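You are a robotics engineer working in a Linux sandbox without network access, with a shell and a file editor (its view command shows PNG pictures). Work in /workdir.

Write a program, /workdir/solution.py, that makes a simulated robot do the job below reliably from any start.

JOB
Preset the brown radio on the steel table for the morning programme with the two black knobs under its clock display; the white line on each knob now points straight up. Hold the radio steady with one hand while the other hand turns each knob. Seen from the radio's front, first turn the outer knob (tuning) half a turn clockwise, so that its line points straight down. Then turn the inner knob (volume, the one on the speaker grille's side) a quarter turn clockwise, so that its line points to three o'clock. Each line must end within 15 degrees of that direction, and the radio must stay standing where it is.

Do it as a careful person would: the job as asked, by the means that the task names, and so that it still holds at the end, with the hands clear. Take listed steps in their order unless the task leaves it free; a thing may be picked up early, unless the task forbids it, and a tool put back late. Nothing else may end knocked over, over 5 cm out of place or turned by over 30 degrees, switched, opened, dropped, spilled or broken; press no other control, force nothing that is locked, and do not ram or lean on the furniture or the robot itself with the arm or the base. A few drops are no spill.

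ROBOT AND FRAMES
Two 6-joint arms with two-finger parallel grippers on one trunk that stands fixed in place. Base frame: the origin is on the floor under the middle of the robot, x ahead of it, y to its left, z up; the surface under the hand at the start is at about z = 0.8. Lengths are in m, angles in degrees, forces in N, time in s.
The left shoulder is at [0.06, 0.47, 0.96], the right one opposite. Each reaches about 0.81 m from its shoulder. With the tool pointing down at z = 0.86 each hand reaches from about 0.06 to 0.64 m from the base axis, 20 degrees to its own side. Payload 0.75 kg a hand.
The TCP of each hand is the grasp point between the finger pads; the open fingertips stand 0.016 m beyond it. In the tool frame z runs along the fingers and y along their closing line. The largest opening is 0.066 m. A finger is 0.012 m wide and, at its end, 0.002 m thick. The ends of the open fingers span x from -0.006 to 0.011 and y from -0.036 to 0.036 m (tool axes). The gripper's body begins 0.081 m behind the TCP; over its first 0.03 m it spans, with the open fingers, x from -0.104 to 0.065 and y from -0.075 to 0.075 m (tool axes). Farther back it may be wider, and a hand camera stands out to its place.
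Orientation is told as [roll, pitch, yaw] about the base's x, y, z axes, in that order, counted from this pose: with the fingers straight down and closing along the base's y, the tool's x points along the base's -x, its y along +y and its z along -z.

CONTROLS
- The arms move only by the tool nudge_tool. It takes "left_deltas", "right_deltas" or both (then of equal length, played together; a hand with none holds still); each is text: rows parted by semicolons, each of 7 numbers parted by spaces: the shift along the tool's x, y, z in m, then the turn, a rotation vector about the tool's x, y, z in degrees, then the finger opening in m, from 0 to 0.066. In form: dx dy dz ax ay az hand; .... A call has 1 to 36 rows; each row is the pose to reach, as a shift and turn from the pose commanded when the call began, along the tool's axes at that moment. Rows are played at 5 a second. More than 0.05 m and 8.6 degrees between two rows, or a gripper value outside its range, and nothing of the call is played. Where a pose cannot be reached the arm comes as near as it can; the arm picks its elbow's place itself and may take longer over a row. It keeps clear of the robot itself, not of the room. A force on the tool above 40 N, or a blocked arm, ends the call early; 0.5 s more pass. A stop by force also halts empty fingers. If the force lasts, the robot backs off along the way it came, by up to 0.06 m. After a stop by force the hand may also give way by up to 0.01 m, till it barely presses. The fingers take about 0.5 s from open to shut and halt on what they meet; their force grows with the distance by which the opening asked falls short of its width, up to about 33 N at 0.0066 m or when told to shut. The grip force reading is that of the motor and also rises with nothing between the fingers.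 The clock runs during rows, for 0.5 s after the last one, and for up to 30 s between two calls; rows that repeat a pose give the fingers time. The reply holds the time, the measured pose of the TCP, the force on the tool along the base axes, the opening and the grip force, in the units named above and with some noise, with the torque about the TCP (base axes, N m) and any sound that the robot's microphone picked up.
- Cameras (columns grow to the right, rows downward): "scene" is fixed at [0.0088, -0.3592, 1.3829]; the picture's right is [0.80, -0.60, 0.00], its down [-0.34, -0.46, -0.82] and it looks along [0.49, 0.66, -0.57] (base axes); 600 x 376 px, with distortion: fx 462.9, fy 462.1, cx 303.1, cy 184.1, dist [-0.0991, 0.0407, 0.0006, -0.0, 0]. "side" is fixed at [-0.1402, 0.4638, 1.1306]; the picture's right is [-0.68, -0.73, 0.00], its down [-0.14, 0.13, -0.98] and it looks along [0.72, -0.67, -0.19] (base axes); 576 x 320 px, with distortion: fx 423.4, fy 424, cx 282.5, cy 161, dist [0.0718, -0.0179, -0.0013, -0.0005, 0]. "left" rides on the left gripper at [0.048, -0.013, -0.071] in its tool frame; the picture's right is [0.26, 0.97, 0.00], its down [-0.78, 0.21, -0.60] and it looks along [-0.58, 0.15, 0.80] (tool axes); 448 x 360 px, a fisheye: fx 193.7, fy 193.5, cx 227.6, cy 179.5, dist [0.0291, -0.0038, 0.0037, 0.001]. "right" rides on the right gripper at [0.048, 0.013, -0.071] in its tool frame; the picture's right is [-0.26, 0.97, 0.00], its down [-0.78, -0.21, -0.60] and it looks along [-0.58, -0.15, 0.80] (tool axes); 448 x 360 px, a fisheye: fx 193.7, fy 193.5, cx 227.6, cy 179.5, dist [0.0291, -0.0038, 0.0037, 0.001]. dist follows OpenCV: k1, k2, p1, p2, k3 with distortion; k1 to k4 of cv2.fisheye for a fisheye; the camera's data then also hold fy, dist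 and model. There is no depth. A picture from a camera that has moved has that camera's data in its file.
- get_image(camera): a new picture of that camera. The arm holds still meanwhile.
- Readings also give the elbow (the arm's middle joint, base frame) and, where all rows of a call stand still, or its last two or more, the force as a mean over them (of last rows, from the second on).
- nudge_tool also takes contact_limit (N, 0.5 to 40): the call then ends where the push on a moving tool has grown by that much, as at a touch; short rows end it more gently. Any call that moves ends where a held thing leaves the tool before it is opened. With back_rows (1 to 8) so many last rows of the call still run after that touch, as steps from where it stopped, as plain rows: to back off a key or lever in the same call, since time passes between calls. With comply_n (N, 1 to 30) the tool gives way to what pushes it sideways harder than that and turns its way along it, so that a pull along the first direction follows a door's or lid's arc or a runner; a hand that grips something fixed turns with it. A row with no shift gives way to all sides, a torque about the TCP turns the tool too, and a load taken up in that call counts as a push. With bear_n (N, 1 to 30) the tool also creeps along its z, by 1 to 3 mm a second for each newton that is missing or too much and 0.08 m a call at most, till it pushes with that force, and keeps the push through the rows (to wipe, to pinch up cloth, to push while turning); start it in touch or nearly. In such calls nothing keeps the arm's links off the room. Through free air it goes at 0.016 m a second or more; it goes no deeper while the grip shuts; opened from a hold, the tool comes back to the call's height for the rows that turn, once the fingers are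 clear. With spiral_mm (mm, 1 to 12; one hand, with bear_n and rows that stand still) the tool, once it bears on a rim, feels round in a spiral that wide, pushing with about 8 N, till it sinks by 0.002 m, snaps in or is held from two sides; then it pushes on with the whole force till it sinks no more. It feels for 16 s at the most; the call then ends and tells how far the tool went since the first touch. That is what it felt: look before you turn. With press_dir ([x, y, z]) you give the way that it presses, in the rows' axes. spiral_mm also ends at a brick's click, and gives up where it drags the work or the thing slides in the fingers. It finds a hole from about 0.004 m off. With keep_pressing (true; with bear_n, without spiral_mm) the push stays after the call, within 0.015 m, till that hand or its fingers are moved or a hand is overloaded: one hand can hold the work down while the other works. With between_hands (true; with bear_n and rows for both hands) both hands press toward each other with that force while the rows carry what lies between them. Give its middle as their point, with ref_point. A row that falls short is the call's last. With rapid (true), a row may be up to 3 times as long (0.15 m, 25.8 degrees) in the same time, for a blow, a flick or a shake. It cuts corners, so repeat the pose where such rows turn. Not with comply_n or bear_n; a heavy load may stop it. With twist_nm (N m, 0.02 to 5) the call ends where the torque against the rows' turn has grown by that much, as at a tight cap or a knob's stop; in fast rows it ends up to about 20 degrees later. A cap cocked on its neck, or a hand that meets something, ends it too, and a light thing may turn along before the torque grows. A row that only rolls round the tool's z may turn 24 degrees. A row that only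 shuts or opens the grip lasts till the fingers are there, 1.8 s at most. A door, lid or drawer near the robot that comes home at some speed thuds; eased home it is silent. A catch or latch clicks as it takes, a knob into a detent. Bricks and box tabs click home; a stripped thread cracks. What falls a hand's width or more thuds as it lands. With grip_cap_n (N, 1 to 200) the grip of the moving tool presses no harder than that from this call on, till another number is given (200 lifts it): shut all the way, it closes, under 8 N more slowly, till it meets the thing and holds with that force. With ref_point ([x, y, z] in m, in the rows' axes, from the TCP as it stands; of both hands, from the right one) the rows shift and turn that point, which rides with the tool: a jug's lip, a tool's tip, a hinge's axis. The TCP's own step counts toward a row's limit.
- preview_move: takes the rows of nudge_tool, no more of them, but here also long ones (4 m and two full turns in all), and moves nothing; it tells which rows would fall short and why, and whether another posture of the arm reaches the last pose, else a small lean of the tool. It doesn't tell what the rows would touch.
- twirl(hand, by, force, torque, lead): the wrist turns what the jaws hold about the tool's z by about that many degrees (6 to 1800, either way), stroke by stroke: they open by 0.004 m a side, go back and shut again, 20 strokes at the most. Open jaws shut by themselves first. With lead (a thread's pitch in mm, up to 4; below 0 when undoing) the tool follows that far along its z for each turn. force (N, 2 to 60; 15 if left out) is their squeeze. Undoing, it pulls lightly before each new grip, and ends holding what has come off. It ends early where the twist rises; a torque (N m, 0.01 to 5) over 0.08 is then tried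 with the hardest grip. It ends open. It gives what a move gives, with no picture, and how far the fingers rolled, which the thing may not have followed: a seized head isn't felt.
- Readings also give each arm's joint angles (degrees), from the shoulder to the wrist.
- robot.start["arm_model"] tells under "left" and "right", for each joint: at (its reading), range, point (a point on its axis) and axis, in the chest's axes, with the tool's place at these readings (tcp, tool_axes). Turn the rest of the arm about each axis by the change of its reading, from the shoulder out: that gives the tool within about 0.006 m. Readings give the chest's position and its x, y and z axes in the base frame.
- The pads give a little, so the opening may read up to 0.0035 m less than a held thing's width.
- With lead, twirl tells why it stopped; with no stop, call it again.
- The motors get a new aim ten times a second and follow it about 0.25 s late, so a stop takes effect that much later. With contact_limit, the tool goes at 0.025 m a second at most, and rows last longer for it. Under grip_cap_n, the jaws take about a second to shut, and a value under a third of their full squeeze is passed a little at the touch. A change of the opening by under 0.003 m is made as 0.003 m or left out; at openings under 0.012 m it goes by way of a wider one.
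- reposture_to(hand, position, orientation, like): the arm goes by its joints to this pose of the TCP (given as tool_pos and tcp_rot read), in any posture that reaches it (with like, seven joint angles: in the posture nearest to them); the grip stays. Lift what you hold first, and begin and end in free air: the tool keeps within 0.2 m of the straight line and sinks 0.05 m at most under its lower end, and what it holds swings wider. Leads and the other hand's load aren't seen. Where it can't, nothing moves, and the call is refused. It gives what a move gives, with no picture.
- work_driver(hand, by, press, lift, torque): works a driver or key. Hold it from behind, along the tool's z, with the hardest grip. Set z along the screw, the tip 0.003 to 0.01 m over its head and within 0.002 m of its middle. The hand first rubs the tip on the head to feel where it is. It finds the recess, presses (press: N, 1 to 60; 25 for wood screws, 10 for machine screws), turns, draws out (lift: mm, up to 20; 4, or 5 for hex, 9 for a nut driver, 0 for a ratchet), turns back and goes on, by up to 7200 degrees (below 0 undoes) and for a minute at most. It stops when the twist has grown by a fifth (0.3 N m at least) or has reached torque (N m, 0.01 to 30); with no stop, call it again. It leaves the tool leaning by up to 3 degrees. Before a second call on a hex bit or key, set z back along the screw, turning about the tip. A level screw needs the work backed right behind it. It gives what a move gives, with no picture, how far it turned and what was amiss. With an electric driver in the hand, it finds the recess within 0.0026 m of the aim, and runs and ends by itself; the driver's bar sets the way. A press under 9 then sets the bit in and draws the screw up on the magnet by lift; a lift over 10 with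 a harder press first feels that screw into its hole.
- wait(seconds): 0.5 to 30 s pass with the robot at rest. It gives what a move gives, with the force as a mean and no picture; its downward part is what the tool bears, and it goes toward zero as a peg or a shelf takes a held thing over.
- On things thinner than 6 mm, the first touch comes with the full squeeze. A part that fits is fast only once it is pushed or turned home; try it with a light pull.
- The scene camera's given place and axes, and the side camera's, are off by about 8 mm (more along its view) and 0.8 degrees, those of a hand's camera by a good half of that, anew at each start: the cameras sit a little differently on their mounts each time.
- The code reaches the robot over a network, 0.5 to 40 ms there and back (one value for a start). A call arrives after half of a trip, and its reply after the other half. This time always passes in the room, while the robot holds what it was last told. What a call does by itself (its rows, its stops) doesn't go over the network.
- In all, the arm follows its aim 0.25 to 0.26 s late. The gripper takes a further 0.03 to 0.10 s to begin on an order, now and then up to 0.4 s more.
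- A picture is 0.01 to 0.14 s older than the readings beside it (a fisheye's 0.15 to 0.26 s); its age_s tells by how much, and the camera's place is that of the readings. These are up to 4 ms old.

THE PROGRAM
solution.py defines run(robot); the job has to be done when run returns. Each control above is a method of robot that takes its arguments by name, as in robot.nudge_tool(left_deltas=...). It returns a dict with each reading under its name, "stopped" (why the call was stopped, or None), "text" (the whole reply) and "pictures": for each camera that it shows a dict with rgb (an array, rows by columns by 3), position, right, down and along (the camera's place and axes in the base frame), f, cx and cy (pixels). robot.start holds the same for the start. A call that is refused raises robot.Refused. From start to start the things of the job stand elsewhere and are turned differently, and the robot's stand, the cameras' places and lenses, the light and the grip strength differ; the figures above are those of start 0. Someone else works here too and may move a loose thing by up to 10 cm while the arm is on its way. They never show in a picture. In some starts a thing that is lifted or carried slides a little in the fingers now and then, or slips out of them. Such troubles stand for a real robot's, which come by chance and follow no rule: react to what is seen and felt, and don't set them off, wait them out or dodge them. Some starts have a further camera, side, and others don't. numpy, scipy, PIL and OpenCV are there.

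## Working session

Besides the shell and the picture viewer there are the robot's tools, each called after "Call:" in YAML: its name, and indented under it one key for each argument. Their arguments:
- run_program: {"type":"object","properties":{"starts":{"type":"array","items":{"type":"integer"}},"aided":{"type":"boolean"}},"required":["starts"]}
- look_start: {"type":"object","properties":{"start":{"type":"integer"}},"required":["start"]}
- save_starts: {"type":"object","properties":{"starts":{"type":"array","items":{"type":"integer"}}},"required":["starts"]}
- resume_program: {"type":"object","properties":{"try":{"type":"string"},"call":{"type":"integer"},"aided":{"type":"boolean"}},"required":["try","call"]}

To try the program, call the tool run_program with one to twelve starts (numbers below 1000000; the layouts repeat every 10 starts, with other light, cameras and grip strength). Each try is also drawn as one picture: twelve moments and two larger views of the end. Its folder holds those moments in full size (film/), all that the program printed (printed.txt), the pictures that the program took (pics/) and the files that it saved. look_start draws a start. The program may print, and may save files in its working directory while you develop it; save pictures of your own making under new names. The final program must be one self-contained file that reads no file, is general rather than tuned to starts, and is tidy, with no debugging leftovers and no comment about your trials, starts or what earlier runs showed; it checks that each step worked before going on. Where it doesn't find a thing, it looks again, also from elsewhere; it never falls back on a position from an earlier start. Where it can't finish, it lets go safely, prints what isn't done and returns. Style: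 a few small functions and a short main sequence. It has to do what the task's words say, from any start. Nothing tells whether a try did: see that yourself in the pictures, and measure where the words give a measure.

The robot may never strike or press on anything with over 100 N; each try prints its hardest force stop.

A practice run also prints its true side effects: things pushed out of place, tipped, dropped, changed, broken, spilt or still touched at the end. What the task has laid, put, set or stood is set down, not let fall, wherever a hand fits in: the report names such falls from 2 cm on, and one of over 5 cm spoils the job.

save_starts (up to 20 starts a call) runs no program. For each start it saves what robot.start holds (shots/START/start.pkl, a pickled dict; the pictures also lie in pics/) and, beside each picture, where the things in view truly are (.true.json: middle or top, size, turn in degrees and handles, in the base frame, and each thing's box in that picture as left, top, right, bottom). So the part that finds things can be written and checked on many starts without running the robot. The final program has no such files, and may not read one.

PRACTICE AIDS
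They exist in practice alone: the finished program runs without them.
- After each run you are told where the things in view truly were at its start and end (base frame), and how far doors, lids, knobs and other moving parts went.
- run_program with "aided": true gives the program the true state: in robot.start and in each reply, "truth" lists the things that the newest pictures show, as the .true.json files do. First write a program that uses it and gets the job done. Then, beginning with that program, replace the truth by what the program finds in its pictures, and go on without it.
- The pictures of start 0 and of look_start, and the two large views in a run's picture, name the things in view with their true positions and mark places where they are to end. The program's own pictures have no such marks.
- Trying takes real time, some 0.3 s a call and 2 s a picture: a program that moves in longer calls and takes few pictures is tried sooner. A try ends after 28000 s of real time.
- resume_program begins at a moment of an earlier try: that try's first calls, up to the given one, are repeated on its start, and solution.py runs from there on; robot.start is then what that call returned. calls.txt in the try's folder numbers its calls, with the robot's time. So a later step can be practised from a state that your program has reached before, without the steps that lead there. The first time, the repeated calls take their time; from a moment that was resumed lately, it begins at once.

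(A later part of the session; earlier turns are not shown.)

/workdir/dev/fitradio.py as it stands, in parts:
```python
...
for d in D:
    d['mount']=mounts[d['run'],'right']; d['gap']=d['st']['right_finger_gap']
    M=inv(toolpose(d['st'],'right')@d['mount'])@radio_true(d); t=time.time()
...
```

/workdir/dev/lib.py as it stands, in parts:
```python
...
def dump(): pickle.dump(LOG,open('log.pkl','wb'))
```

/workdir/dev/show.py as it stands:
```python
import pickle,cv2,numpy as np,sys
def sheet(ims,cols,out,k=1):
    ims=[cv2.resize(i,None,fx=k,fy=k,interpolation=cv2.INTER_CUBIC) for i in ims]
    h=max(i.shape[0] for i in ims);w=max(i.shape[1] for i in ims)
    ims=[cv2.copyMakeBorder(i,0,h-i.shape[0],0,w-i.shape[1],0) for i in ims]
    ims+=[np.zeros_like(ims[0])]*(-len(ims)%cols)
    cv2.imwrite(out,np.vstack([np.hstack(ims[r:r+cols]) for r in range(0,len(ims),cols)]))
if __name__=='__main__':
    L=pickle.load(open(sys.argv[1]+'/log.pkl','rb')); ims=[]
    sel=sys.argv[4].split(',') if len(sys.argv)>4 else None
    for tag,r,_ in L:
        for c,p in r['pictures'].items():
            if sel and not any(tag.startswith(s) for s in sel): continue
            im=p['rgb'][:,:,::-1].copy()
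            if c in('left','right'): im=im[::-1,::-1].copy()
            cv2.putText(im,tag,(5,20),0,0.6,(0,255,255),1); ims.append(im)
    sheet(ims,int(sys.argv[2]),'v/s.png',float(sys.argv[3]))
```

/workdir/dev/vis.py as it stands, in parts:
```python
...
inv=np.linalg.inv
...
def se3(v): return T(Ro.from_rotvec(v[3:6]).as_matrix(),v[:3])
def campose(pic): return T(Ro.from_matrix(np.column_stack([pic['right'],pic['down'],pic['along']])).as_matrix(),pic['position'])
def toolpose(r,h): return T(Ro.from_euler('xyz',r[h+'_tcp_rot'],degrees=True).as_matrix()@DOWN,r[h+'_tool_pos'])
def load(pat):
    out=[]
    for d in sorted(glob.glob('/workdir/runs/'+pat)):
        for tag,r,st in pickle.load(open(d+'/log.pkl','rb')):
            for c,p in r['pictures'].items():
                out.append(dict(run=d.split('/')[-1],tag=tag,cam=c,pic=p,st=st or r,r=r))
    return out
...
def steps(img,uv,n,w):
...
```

View /workdir/v/a.png

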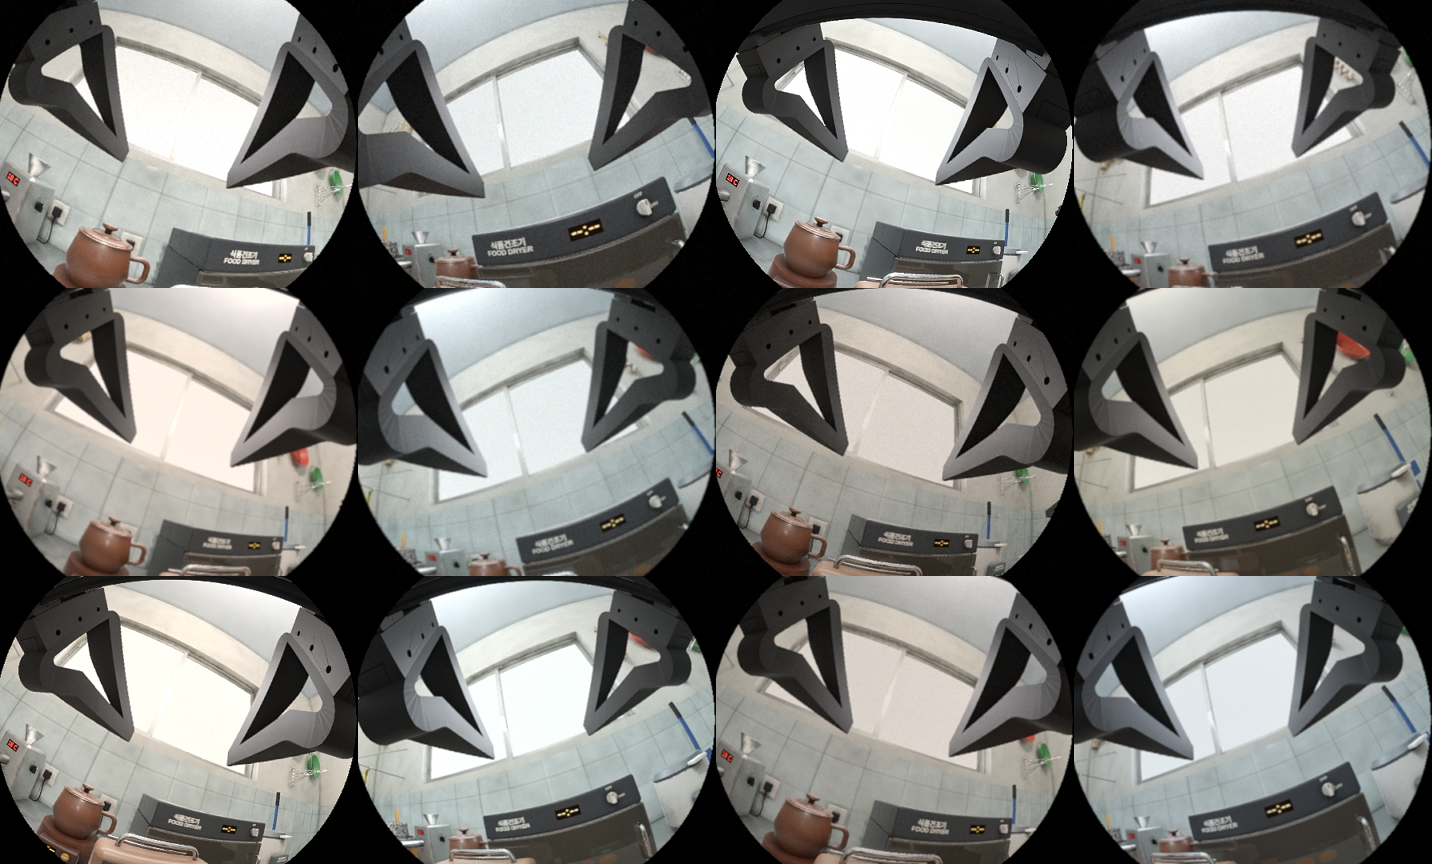

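View /workdir/v/s.png

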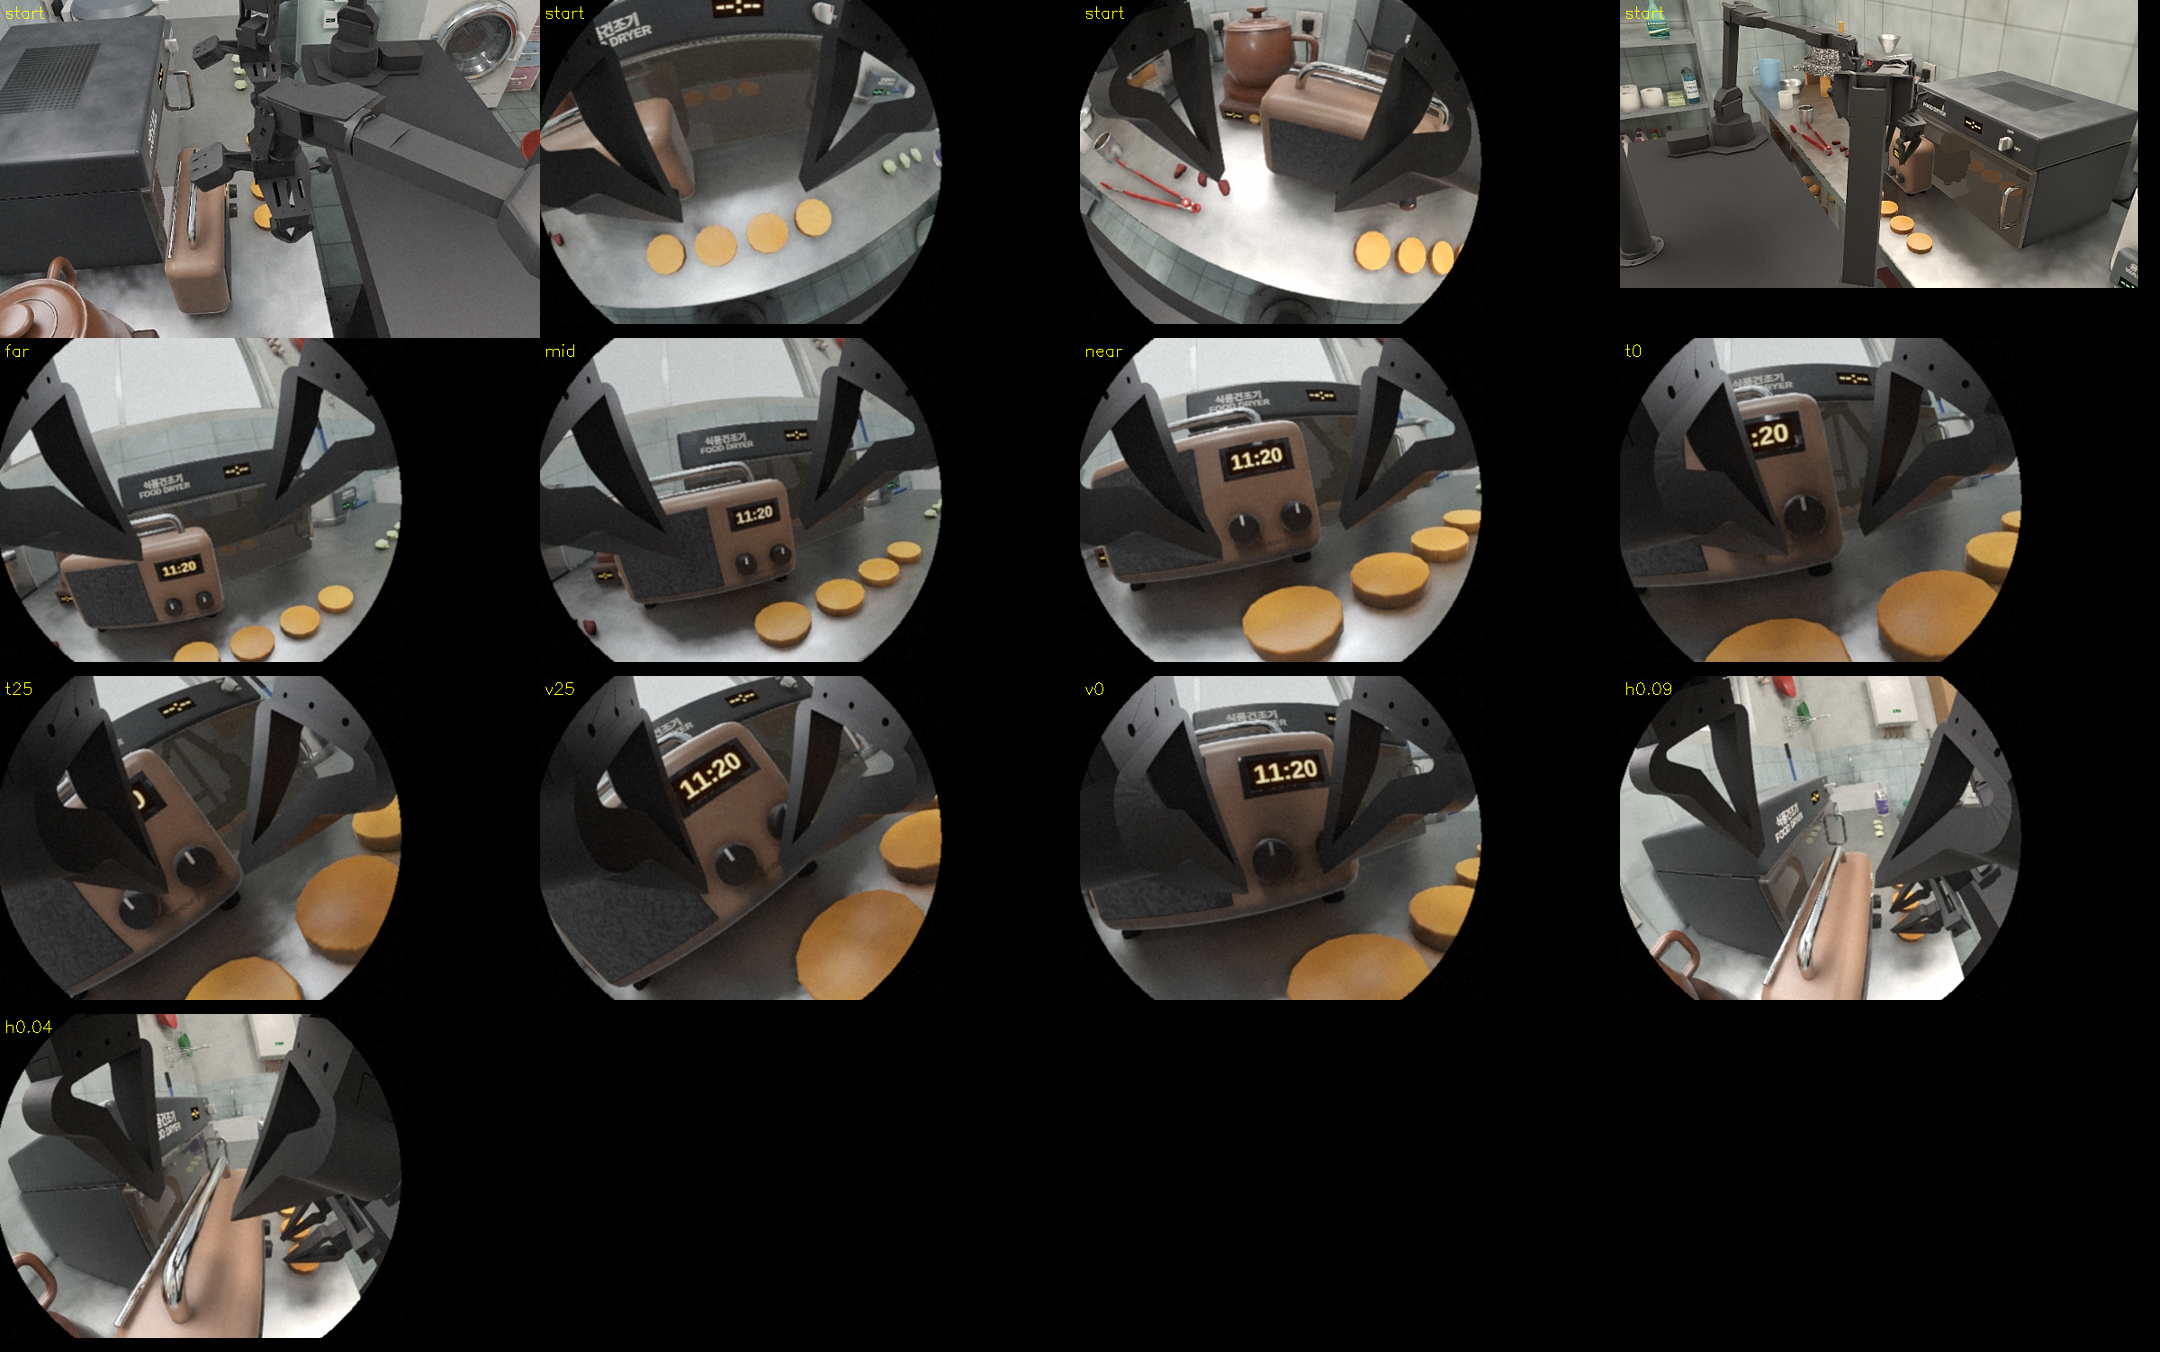

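```bash
cd /workdir; cat > core.py <<'E'
"""Presets the radio: the left hand holds its handle while the right hand turns the knobs.

Poses are 4 x 4 matrices. The radio's frame has its origin on the table under the radio's middle,
x from its front to its back, y toward the grille's end and z up. The readings of an arm are off
by more than a knob's size, so each arm keeps its own pose of the radio, seen by its own camera.
"""
import itertools

import cv2
import numpy as np
from numpy.linalg import inv, norm
from scipy.ndimage import map_coordinates
from scipy.optimize import least_squares
from scipy.spatial.transform import Rotation

X, Y, Z = np.eye(3)
TABLE = 0.8

# The radio's shape, in its own frame.
TUNING = np.array([-0.0587, -0.0988, 0.056])    # middles of the knobs' faces
VOLUME = np.array([-0.0587, -0.052, 0.056])
KNOB_RADIUS, KNOB_FOOT_RADIUS, KNOB_LENGTH = 0.013, 0.0135, 0.0124
PANEL_X = -0.044
DISPLAY = (-0.1088, -0.0423, 0.099, 0.1305)     # y from, y to, z from, z to
GRILLE = (-0.0191, 0.112, 0.028, 0.1367)
BODY_MIDDLE, BODY_HALF, BODY_ROUNDING = 0.082 * Z, np.array([0.0414, 0.1278, 0.0682]), 0.0106
HANDLE = (0.0, 0.184, 0.0055)                   # x, z, radius
AERIAL = (0.028, 0.161, 0.003)

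# A finger's outline as its hand's camera sees it: tool frame, y counted outward from the pad.
FINGER = np.array([[-0.0224, 0.0056, -0.04], [-0.0017, 0, 0.016], [0.0084, 0, 0.0164], [0.0138, 0.0158, -0.015]])
WIDE, AJAR = 0.066, 0.042                       # finger openings
STICTION = np.array([0.14, 1.1, 0, 0.42, 0.14, 0.2, 0.2])   # degrees by which each joint trails its aim


class Unfinished(Exception):
    """A step did not work."""


# ---------------------------------------------------------------- geometry

def pose(position=(0, 0, 0), axes=np.eye(3)):
    matrix = np.eye(4)
    matrix[:3, :3], matrix[:3, 3] = axes, position
    return matrix


def from_vector(v):
    """The pose for a shift and a rotation vector in degrees."""
    return pose(v[:3], Rotation.from_rotvec(v[3:], degrees=True).as_matrix())


def to_vector(matrix):
    return np.r_[matrix[:3, 3], Rotation.from_matrix(matrix[:3, :3]).as_rotvec(degrees=True)]


def turn(axis, degrees, through=np.zeros(3)):
    return pose(through) @ from_vector(np.r_[0, 0, 0, axis * degrees]) @ pose(-through)


def apply(matrix, points):
    return points @ matrix[:3, :3].T + matrix[:3, 3]


def unit(v):
    return v / (norm(v, axis=-1, keepdims=True) + 1e-12)


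def dot(a, b):
    return np.sum(a * b, axis=-1)


def spread(a, b, count):
    """Points at even steps between a and b."""
    return np.linspace(a, b, 2 * count + 1)[1::2]


def between(a, b):
    """The poses of a straight move from a to b, in short steps."""
    move = to_vector(inv(a) @ b)
    count = int(max(norm(move[:3]) / 0.018, norm(move[3:]) / 5)) + 1
    return [a @ from_vector(move * (i + 1) / count) for i in range(count)]


DOWN = turn(Y, 180)


# ---------------------------------------------------------------- edge models
# A model is a function of the eye's place. It gives a row for each edge point in sight:
# its place, the edge's direction, the way to the lighter or browner side, and a weight.

def edge(points, along, toward, weight):
    return np.column_stack(np.broadcast_arrays(*points.T, *along.T, *toward.T, weight))


def finger_corners(gap, side):
    return (FINGER + Y * gap / 2) * [1, side, 1]


def finger_edges(gap):
    rows = []
    for side in (1, -1):
        corners = finger_corners(gap, side)
        for a, b, count in zip(corners, corners[1:], (16, 7, 14)):
            rows.append(edge(spread(a, b, count)[1:-1], b - a, (a + b) / 2 - corners.mean(0), 1))
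    return np.vstack(rows)


def flank(axis_points, along, radius, side, eye):
    """The normals of a cylinder where the eye's rays graze it on the given side."""
    sight = eye - axis_points
    sight -= np.outer(sight @ along, along)
    sine = np.minimum(radius / norm(sight, axis=1, keepdims=True), 1)
    across = np.cross(along, unit(sight))
    return unit(sight) * sine + across * np.sign(across @ side)[:, None] * np.sqrt(1 - sine ** 2)


def front_edges(eye):
    """The rims of the display, the grille and the knobs."""
    facing = lambda points: unit(points - eye)[:, 0]
    for y0, y1, z0, z1 in (DISPLAY, GRILLE):
        corners = np.array([[PANEL_X, y, z] for y, z in ((y0, z0), (y1, z0), (y1, z1), (y0, z1))])
        for a, b in zip(corners, np.roll(corners, -1, 0)):
            points = spread(a, b, int(min(norm(b - a) / 0.0033, 22)))[1:-1]
            yield edge(points, b - a, np.cross(b - a, X), facing(points) > 0.25)
    spokes = np.array([turn(X, angle)[:3, 2] for angle in range(0, 360, 10)])
    for knob in (TUNING, VOLUME):
        face, foot = knob + KNOB_RADIUS * spokes, knob + KNOB_LENGTH * X + KNOB_FOOT_RADIUS * spokes
        wall_in_sight = dot(spokes - 0.04 * X, eye - face) > 0
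        rim = np.where(wall_in_sight[:, None], foot, face)
        yield edge(rim, np.cross(X, spokes), spokes, 0.6 * (facing(face) > 0.6))


def body_edges(eye):
    """The outline of the rounded case."""
    half = BODY_HALF - BODY_ROUNDING
    for along, u, v, count in ((X, Y, Z, 8), (Y, Z, X, 24), (Z, X, Y, 14)):
        for a, b in itertools.product((u, -u), (v, -v)):
            middle, reach = BODY_MIDDLE + half * (a + b), 0.8 * half * along
            axis = spread(middle - reach, middle + reach, count)
            normals = flank(axis, along, BODY_ROUNDING, a + b, eye)
            seen = (normals @ a > 0) & (normals @ b > 0) & ((axis[:, 2] > 0.13) | (unit(axis - eye)[:, 0] > 0.25))
            under_aerial = a[2] > 0 and b[0] > 0
            yield edge(axis + BODY_ROUNDING * normals, along, -normals, 0.4 * seen * (not under_aerial))


def rod_edges(eye):
    """The flanks of the handle and of the folded aerial, where the case's top lies behind them."""
    top = BODY_MIDDLE[2] + BODY_HALF[2]
    for (x, z, radius), side, x_limit in ((HANDLE, X, 0.022), (HANDLE, -X, 0.022), (AERIAL, -X, 0.04)):
        axis = spread([x, -0.065, z], [x, 0.065, z], 24)
        normals = flank(axis, Y, radius, side, eye)
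        points = axis + radius * normals
        behind = points + (points - eye) * ((z - top) / max(eye[2] - z, 1e-6))
        seen = (behind[:, 0] > -0.035) & (behind[:, 0] < x_limit) & (abs(behind[:, 1]) < 0.12)
        yield edge(points, Y, normals, 0.6 * seen)


def radio_edges(eye):
    rows = np.vstack([*front_edges(eye), *body_edges(eye), *rod_edges(eye)])
    return rows[rows[:, 9] > 0]


# ---------------------------------------------------------------- pictures

def camera_pose(pic):
    axes = Rotation.from_matrix(np.column_stack([pic["right"], pic["down"], pic["along"]]))
    return pose(pic["position"], axes.as_matrix())


def to_pixels(pic, points):
    """Projects points of the camera's frame through its fisheye lens."""
    off_axis = np.hypot(points[..., 0], points[..., 1]) + 1e-12
    angle = np.arctan2(off_axis, points[..., 2])
    scale = angle * np.polyval([*pic["dist"][::-1], 1], angle ** 2) / off_axis
    return points[..., :2] * scale[..., None] * [pic["f"], pic["fy"]] + [pic["cx"], pic["cy"]]


def sample(image, pixels):
    return map_coordinates(image, [pixels[..., 1], pixels[..., 0]], order=1, cval=np.nan)


def lens_mask(pic):
    """1 in the usable part of the picture, NaN elsewhere."""
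    rows, columns = np.indices(pic["rgb"].shape[:2])
    return np.where(np.hypot(columns - pic["cx"], rows - pic["cy"]) < 1.1 * pic["f"], 1, np.nan).astype(np.float32)


def room_mask(pic, mount, gap):
    """As lens_mask, but without the hand's own fingers."""
    mask = np.zeros(pic["rgb"].shape[:2], np.uint8)
    for side in (1, -1):
        a, b, c, d = finger_corners(gap, side)
        corners = [2 * a - b, b, c, 4 * d - 3 * c, [0, 0.2 * side, -0.1]]
        rim = np.vstack([spread(p, q, 30) for p, q in zip(corners, corners[1:] + corners[:1])])
        cv2.fillPoly(mask, [np.round(to_pixels(pic, apply(inv(mount), rim))).astype(np.int32)], 1)
    return np.where(cv2.dilate(mask, np.ones((5, 5))), np.nan, lens_mask(pic))


def outline(pic, model, place):
    """The model's points at this place in the camera's frame, with their pixels, normals and weights."""
    rows = model(inv(place)[:3, 3])
    points = rows[:, :3]
    pixels = to_pixels(pic, apply(place, points))
    along, toward = (to_pixels(pic, apply(place, points + 1e-4 * unit(rows[:, i:i + 3]))) - pixels for i in (3, 6))
    return points, pixels, unit(toward - unit(along) * dot(toward, unit(along))[:, None]), rows[:, 9]


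def search(pic, image, model, place, reach, step):
    """Shifts the model over a grid to where its edges meet the most contrast; gives that and the place."""
    points, _, normals, _ = outline(pic, model, place)
    shifts = np.array(list(itertools.product(*(np.arange(-(r // s), r // s + 1) * s for r, s in zip(reach, step)))))
    pixels = to_pixels(pic, apply(place, points + shifts[:, None]))
    contrast = np.nansum(sample(image, pixels + 3 * normals) - sample(image, pixels - 3 * normals), axis=1)
    return contrast.max(), place @ pose(shifts[contrast.argmax()])


def find_steps(image, pixels, normals, window):
    """The steepest rise of the image near each pixel along its normal: its place and its height."""
    offsets = np.arange(-window - 1, window + 1.1, 0.5)
    line = pixels[:, None] + offsets[:, None] * normals[:, None]
    profile = np.mean([sample(image, line + k * normals[:, None, ::-1] * [1, -1]) for k in (-1, 0, 1)], axis=0)
    rise, offsets = np.nan_to_num(profile[:, 4:] - profile[:, :-4]), offsets[2:-2]
    best = np.argmax((rise * np.exp(-0.5 * (offsets / window) ** 2))[:, 1:-1], axis=1) + 1
    before, peak, after = (rise[np.arange(len(best)), best + k] for k in (-1, 0, 1))
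    fraction = np.clip(0.5 * (before - after) / np.minimum(before - 2 * peak + after, -1e-6), -1, 1)
    return pixels + (offsets[best] + 0.5 * fraction)[:, None] * normals, peak


def fit(pic, image, model, place, expected, pivot, doubt):
    """Fits the model to the image's edges, kept near the expected place within doubt (about the pivot).

    Gives the place, the number of edge points that match and their share of those in sight.
    """
    for window in (8, 5, 3, 2, 2):
        points, pixels, normals, weights = outline(pic, model, place)
        found, height = find_steps(image, pixels, normals, window)
        weights = weights * np.clip(height / 12, 0, 1) * (height > 4)
        moved = lambda v: expected @ pivot @ from_vector(v * doubt) @ inv(pivot)
        misses = lambda v: dot(to_pixels(pic, apply(moved(v), points)) - found, normals)

        def residuals(v):
            miss = misses(v) * weights / window
            return np.r_[miss / 0.3 / (1 + (miss / 0.4) ** 2) ** 0.35, v]

        best = least_squares(residuals, to_vector(inv(expected @ pivot) @ place @ pivot) / doubt, method="lm").x
        place = moved(best)
    matches = np.sum((abs(misses(best)) < 1.2) & (weights > 0))
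    return place, matches, matches / max(np.isfinite(sample(image, pixels)).sum(), 1)


def find_mount(pic, nominal, gap):
    """The camera's true place on the hand, from the fingers' outline on a light ground; None if unclear."""
    gray = cv2.GaussianBlur(pic["rgb"].mean(axis=2, dtype=np.float32), (0, 0), 0.6) * lens_mask(pic)
    model = lambda eye: finger_edges(gap)
    ground = np.log(np.maximum(gray, 0.45 * np.nanpercentile(gray, 90)))
    _, place = search(pic, ground, model, inv(nominal), [0.015] * 3, [0.002] * 3)
    place, _, share = fit(pic, gray, model, place, inv(nominal), nominal, np.repeat([0.004, 0.4], 3))
    return inv(place) if share > 0.8 else None


def find_radio(pic, mount, gap, guesses, reach, doubt):
    """The radio's place in the camera's frame, within reach of one of the guesses; None if it isn't there."""
    mask = room_mask(pic, mount, gap)
    red, green, blue = cv2.split(cv2.GaussianBlur(pic["rgb"].astype(np.float32), (0, 0), 0.7))
    redness = (red - (green + blue) / 2) * mask
    brown = np.clip(4 * redness / (red + 14), 0, 1) * (green < 1.6 * blue + 2) * np.clip((red - 31) / 20, 0, 1)
    tries = [search(pic, brown, radio_edges, guess, [reach] * 3, [reach / 5.5] * 3) for guess in guesses]
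    tries.sort(key=lambda found: -found[0])
    fits = [fit(pic, redness, radio_edges, place, place, pose([-0.03, -0.04, 0.11]), np.repeat([0.02, doubt], 3))
            for _, place in tries[:4]]
    return max(fits, key=lambda found: found[1])


def line_angle(pic, place, knob):
    """Where a knob's white line points, in degrees clockwise from straight up; None if it isn't seen."""
    angles = np.arange(-45, 315)
    spokes = np.column_stack([0 * angles, -np.sin(np.radians(angles)), np.cos(np.radians(angles))])
    points = knob + KNOB_RADIUS * np.linspace(0.4, 0.8, 9)[:, None, None] * spokes
    light = sample(pic["rgb"].min(axis=2).astype(np.float32), to_pixels(pic, apply(place, points))).mean(axis=0)
    ridge = light - np.maximum(np.roll(light, 25), np.roll(light, -25))
    return angles[np.argmax(ridge)], ridge.max(), np.sort(ridge[abs(angles-angles[np.argmax(ridge)])>25])[-1]
E
cat > dev/t1.py <<'E'
import sys,time; sys.path.insert(0,'dev'); sys.path.insert(0,'.')
import vis,pickle,numpy as np,core as C
from numpy.linalg import inv
np.set_printoptions(precision=2,suppress=True,linewidth=200)
MT=pickle.load(open('dev/mounts.pkl','rb')); ims=[]
for d in vis.load('003*'):
    if d['cam'] not in('left','right') or not d['tag'].startswith(('sky','start')): continue
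    h=d['cam']; nom=inv(vis.toolpose(d['st'],h))@C.camera_pose(d['pic']); t=time.time(); gap=d['st'][h+'_finger_gap']
    m=C.find_mount(d['pic'],nom,gap)
    if m is None: print(d['run'],d['tag'],h,None); continue
    e=C.to_vector(MT[d['run'],h]@inv(m)); print(d['run'],d['tag'],h,e[:3]*1e3,e[3:],round(time.time()-t,2))
    if d['tag']=='sky0.04':
        im=d['pic']['rgb'][:,:,::-1].copy(); k=np.isnan(C.room_mask(d['pic'],m,gap)); im[k]=im[k]//2+np.uint8([0,0,100]); ims.append(im[::-1,::-1].copy())
vis.sheet(ims[:8],4,'v/a.png',0.8)
E
python3 dev/t1.py
```

```text
003_start20 start right [-0.04 -0.05  0.23] [ 0.06 -0.1  -0.06] 0.08
003_start20 start left [-0.1   0.04  0.38] [-0.31 -0.29 -0.03] 0.06
003_start20 sky0.066 left [-0.17  0.02  0.32] [-0.17 -0.3  -0.11] 0.06
003_start20 sky0.066 right [-0.08 -0.03  0.18] [ 0.05 -0.05  0.02] 0.06
003_start20 sky0.04 left [ 1.96 -2.39 -6.05] [-0.48 -0.32 -1.58] 0.07
003_start20 sky0.04 right [-0.05 -0.05  0.23] [ 0.02 -0.04 -0.06] 0.08
003_start21 start right [-0.05 -0.07  0.42] [ 0.18 -0.13 -0.01] 0.06
003_start21 start left [-0.12  0.06  0.32] [-0.24 -0.08 -0.02] 0.06
003_start21 sky0.066 left [ 1.98 -3.2  -6.5 ] [-0.32 -0.17 -1.35] 0.06
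003_start21 sky0.066 right [ 2.21  3.32 -6.87] [ 0.3  -0.23  1.55] 0.07
003_start21 sky0.04 left [ 1.97 -2.15 -5.82] [-0.23  0.09 -1.26] 0.06
003_start21 sky0.04 right [ 2.39  2.28 -6.58] [ 0.16 -0.02  1.4 ] 0.06
003_start22 start right [-0.02  0.01  0.2 ] [-0.05 -0.39 -0.06] 0.06
003_start22 start left [-0.08 -0.13  0.4 ] [-0.19 -0.2  -0.29] 0.06
003_start22 sky0.066 left [-0.12  0.05  0.21] [-0.05 -0.17 -0.04] 0.06
003_start22 sky0.066 right [ 2.1   3.63 -7.34] [ 0.01 -0.44  1.28] 0.07
003_start22 sky0.04 left [ 2.89 -2.56 -7.59] [-0.23 -0.08 -1.78] 0.07
003_start22 sky0.04 right [ 2.27  2.49 -7.04] [ 0.12 -0.29  1.29] 0.06
003_start24 start right [-0.05  0.    0.16] [ 0.06 -0.14  0.05] 0.06
003_start24 start left [-0.03  0.01  0.26] [-0.22  0.19 -0.15] 0.06
003_start24 sky0.066 left [-0.08  0.06  0.23] [-0.1  -0.01 -0.05] 0.07
003_start24 sky0.066 right [-0.1  -0.02  0.24] [ 0.04 -0.07  0.06] 0.06
003_start24 sky0.04 left [ 2.41 -2.5  -7.64] [-0.25 -0.06 -1.22] 0.07
003_start24 sky0.04 right [ 2.64  2.51 -7.33] [ 0.02 -0.01  1.55] 0.1
003_start27 start right [-2.09 -2.49  6.3 ] [ 0.57 -0.15 -0.66] 0.06
003_start27 start left [-0.03  0.12  0.22] [-0.08  0.13  0.12] 0.06
003_start27 sky0.066 left [ 2.42 -3.54 -8.01] [-0.02  0.02 -1.19] 0.07
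003_start27 sky0.066 right [-0.19  0.79  0.12] [ 0.73 -0.17  0.61] 0.07
003_start27 sky0.04 left [ 2.69 -2.51 -8.08] [-0.06  0.14 -1.23] 0.07
003_start27 sky0.04 right [-0.22 -0.42  0.87] [0.62 0.01 0.31] 0.06
003_start29 start right [-0.04 -0.11  0.34] [ 0.03 -0.18 -0.24] 0.06
003_start29 start left [-0.04  0.04  0.25] [-0.2  -0.28  0.01] 0.06
003_start29 sky0.066 left [-0.12  0.    0.18] [-0.14 -0.31 -0.1 ] 0.06
003_start29 sky0.066 right [-0.09 -0.09  0.18] [-0.05 -0.08 -0.1 ] 0.06
003_start29 sky0.04 left [ 2.85 -2.58 -7.65] [-0.38 -0.41 -1.79] 0.07
003_start29 sky0.04 right [ 3.26  2.57 -8.82] [-0.2  -0.01  1.35] 0.08
```

View /workdir/v/a.png

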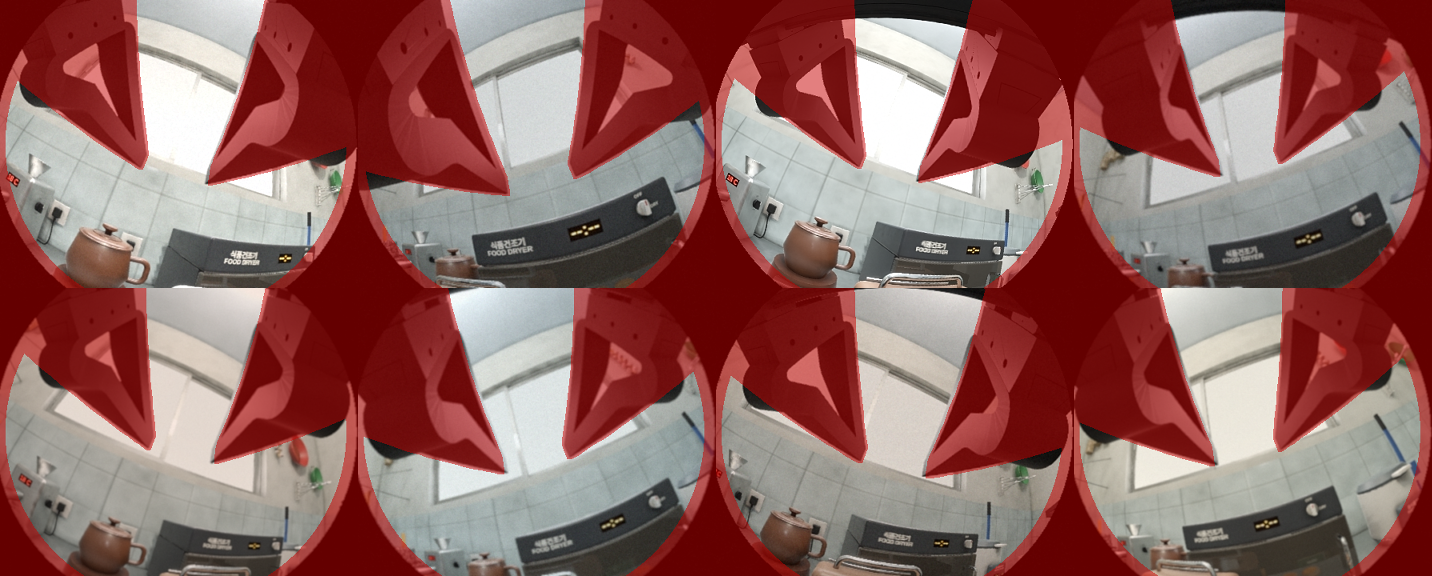

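```bash
cd /workdir; python3 - <<'E'
s=open('core.py').read()
s=s.replace('''def fit(pic, image, model, place, expected, pivot, doubt):''','''def fit(pic, image, model, place, expected, pivot, doubt, windows):''')
s=s.replace("for window in (8, 5, 3, 2, 2):","for window in windows:")
s=s.replace('''    ground = np.log(np.maximum(gray, 0.45 * np.nanpercentile(gray, 90)))
    _, place = search(pic, ground, model, inv(nominal), [0.015] * 3, [0.002] * 3)
    place, _, share = fit(pic, gray, model, place, inv(nominal), nominal, np.repeat([0.004, 0.4], 3))
''','''    ground = np.clip(gray, *np.nanpercentile(gray, 90) * np.array([LO, HI]))
    _, place = search(pic, ground, model, inv(nominal), [0.015] * 3, [0.002] * 3)
    for image, windows in ((ground, (5, 3)), (gray, (2, 2))):
        place, _, share = fit(pic, image, model, place, inv(nominal), nominal, np.repeat([0.004, 0.4], 3), windows)
    global SH; SH=share
''')
s=s.replace("np.repeat([0.02, doubt], 3))","np.repeat([0.02, doubt], 3), (8, 5, 3, 2, 2))")
open('core.py','w').write(s)
E
cat > dev/t1.py <<'E'
import sys,time; sys.path.insert(0,'dev'); sys.path.insert(0,'.')
import vis,pickle,numpy as np,core as C
from numpy.linalg import inv
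np.set_printoptions(precision=2,suppress=True,linewidth=200)
MT=pickle.load(open('dev/mounts.pkl','rb')); ims=[]
D=vis.load('003*')
for C.LO,C.HI in ((.68,2),(.6,.8),(.55,.75),(.65,.85),(.6,1),(.75,1)):
  out={}
  for d in D:
    if d['cam'] not in('left','right') or not d['tag'].startswith(('sky','start')): continue
    h=d['cam']; nom=inv(vis.toolpose(d['st'],h))@C.camera_pose(d['pic']); t=time.time(); gap=d['st'][h+'_finger_gap']
    m=C.find_mount(d['pic'],nom,gap)
    out.setdefault(d['tag'],[]).append('--' if m is None else '%.1f/%d'%(np.linalg.norm(C.to_vector(MT[d['run'],h]@inv(m))[:3])*1e3,C.SH*100))
  print(C.LO,C.HI)
  for k,v in out.items(): print('  ',k,*v)
E
python3 dev/t1.py
```

```text
0.68 2
   start 0.3/96 -- 0.4/93 0.3/85 0.2/98 0.4/88 0.2/98 0.3/93 7.1/98 0.3/98 0.4/87 0.2/98
   sky0.066 0.3/98 0.2/98 0.3/98 0.3/96 0.2/96 0.2/98 0.3/93 0.3/98 0.1/93 7.1/98 0.2/96 0.2/98
   sky0.04 0.4/98 0.2/98 0.4/96 7.3/95 0.3/96 7.9/91 0.4/96 0.2/96 0.2/96 1.0/91 0.4/96 0.2/98
0.6 0.8
   start 0.2/96 0.4/87 0.4/95 0.3/83 0.2/98 0.4/83 0.2/98 0.3/93 7.1/98 0.3/98 0.4/87 0.2/98
   sky0.066 0.4/98 0.2/98 7.5/93 8.1/90 0.3/96 8.5/95 0.3/93 0.3/98 9.1/91 0.8/91 0.2/96 0.2/98
   sky0.04 6.8/91 7.3/93 6.3/91 7.4/91 8.4/90 7.8/93 8.4/91 8.2/90 8.9/90 1.0/90 8.6/91 9.8/91
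0.55 0.75
   start 0.2/96 0.4/87 0.4/95 0.4/83 0.2/98 0.4/83 0.2/98 0.3/93 7.1/98 0.3/98 0.4/87 0.2/98
   sky0.066 0.4/98 0.2/98 7.5/93 8.0/90 8.7/91 8.5/95 8.8/93 0.3/98 9.1/91 0.8/91 8.9/93 0.2/98
   sky0.04 6.8/91 0.2/98 6.5/91 7.4/90 8.4/90 7.8/93 8.4/91 8.2/90 8.9/90 1.0/90 8.6/91 9.8/88
0.65 0.85
   start 0.3/96 -- 0.4/93 0.3/83 0.2/98 0.4/83 0.2/98 0.3/93 7.1/98 0.3/98 -- 0.2/98
   sky0.066 0.4/98 0.2/98 0.3/98 8.1/90 0.3/96 0.3/98 0.3/93 0.3/98 0.1/93 0.8/91 0.2/96 0.2/98
   sky0.04 6.8/91 0.2/98 6.3/91 7.4/91 0.3/96 7.8/90 8.4/91 8.2/93 8.9/90 1.0/90 8.6/91 9.8/93
0.6 1
   start 0.2/96 0.4/87 0.4/93 0.3/83 0.2/98 0.4/83 0.2/98 0.3/93 7.1/98 0.3/98 0.4/87 0.3/98
   sky0.066 0.3/98 0.2/98 0.3/98 0.3/96 0.3/96 0.2/98 0.3/93 0.3/98 0.1/93 0.8/91 0.2/96 0.2/98
   sky0.04 6.8/91 0.2/98 6.5/91 7.3/90 0.3/96 7.9/90 0.4/96 0.2/96 0.2/96 1.0/90 0.4/96 9.8/91
0.75 1
   start -- -- -- 7.2/87 0.2/98 0.4/85 0.2/98 0.3/93 7.1/98 0.3/98 0.4/87 0.3/98
   sky0.066 0.3/98 0.2/98 0.3/98 0.3/96 0.2/96 0.2/98 0.2/93 0.3/98 0.1/93 7.1/98 0.2/96 0.2/98
   sky0.04 0.4/98 0.2/98 0.4/96 7.2/93 0.3/96 8.0/91 0.4/96 0.2/96 0.3/96 1.0/91 0.3/96 0.2/98
```

```bash
cd /workdir; sed -i 's/    matches = np.sum((abs(misses(best)) < 1.2) & (weights > 0))/    matches = np.sum(np.exp(-(misses(best) \/ TOL) ** 2) * (weights > 0))/' core.py
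cat > dev/t1.py <<'E'
import sys,time; sys.path.insert(0,'dev'); sys.path.insert(0,'.')
import vis,pickle,numpy as np,core as C
from numpy.linalg import inv
np.set_printoptions(precision=2,suppress=True,linewidth=200)
MT=pickle.load(open('dev/mounts.pkl','rb')); ims=[]
D=vis.load('003*'); C.TOL=0.6
import re
src=open('core.py').read().replace('share > 0.8','share > 0'); exec(src,C.__dict__)
C.LO,C.HI=.68,2
d=[d for d in D if d['run']=='003_start27' and d['cam']=='right' and d['tag']=='sky0.066'][0]
MT['003_start27','right']=C.find_mount(d['pic'],inv(vis.toolpose(d['st'],'right'))@C.camera_pose(d['pic']),d['st']['right_finger_gap'])
pickle.dump(MT,open('dev/mounts.pkl','wb'))
for C.LO,C.HI in ((.2,.5),(.4,.7),(.6,1),(.8,1.1)):
  out={}
  for d in D:
    if d['cam'] not in('left','right') or not d['tag'].startswith(('sky','start','far')): continue
    h=d['cam']; nom=inv(vis.toolpose(d['st'],h))@C.camera_pose(d['pic']); t=time.time(); gap=d['st'][h+'_finger_gap']
    m=C.find_mount(d['pic'],nom,gap)
    out.setdefault(d['tag'],[]).append('--' if m is None else '%.1f/%d'%(np.linalg.norm(C.to_vector(MT[d['run'],h]@inv(m))[:3])*1e3,C.SH*100))
  print(C.LO,C.HI)
  for k,v in out.items(): print('  ',k.ljust(9),*[x.rjust(8) for x in v])
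E
python3 dev/t1.py
```

```text
0.2 0.5
   start       0.2/84   0.4/74   0.4/79   0.3/76   0.2/81   0.4/71   0.2/92   0.3/79   0.1/89   0.3/88   0.4/77   0.3/88
   sky0.066    7.8/79   8.5/76  20.2/80  20.2/72   8.7/71   8.4/72   8.9/80   8.6/70   9.0/77  20.7/78   8.9/69   9.7/61
   sky0.04     6.8/76   7.3/80  22.8/62  22.5/49   8.4/65   7.7/73   8.4/77   8.1/70  23.0/75  23.1/54   8.6/62   9.9/53
   far         0.3/57  19.9/65   0.4/67   0.4/80   0.4/70  12.7/63
0.4 0.7
   start       0.2/84   0.4/73   0.4/79   0.3/74   0.2/82   0.4/71   0.2/92   0.3/79   0.1/89   0.3/88   0.4/77   0.3/87
   sky0.066    7.8/79   8.5/77   7.5/84   7.9/72   8.7/71   8.5/73   8.8/81   8.6/70   9.1/78   7.3/77   8.9/70   9.8/61
   sky0.04     6.8/75   0.2/91   6.5/81   7.4/73   8.5/64   7.8/72   8.4/77   8.2/69   8.9/74   6.2/78   8.6/61   9.7/52
   far         0.5/56   0.4/58   0.5/67   0.4/80   0.2/71   0.4/63
0.6 1
   start       0.2/83   0.4/74   0.4/79   0.3/74   0.2/80   0.4/69   0.2/92   0.3/79   0.1/89   0.3/88   0.4/77   0.3/87
   sky0.066    0.3/91   0.2/91   0.3/91   0.3/87   0.3/91   0.2/90   0.3/85   0.3/92   0.1/87   7.3/77   0.2/90   0.2/92
   sky0.04     6.8/75   0.2/91   6.5/80   7.3/72   0.3/87   7.9/72   0.4/88   0.2/85   0.2/89   6.2/77   0.4/89   9.8/55
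   far        26.4/26   0.4/60   0.3/75   0.4/79   0.4/70   0.4/63
0.8 1.1
   start      10.7/17  12.0/32  19.3/11   7.2/76   0.2/82   0.4/70   0.2/92   0.2/80   0.1/89   0.3/88   0.4/76   0.4/82
   sky0.066    0.3/91   0.2/91   0.3/91   0.3/87   0.3/91   0.2/90   0.2/85   0.3/92   0.1/87   0.0/91   0.2/90   0.2/92
   sky0.04     0.3/89   0.2/93   0.4/88   7.1/73   0.3/87   0.1/87   0.4/89   0.2/85   0.3/89   6.1/77   0.4/88   0.2/91
   far        15.1/29   0.4/66   4.5/50   0.9/79   6.2/24   7.9/29
```

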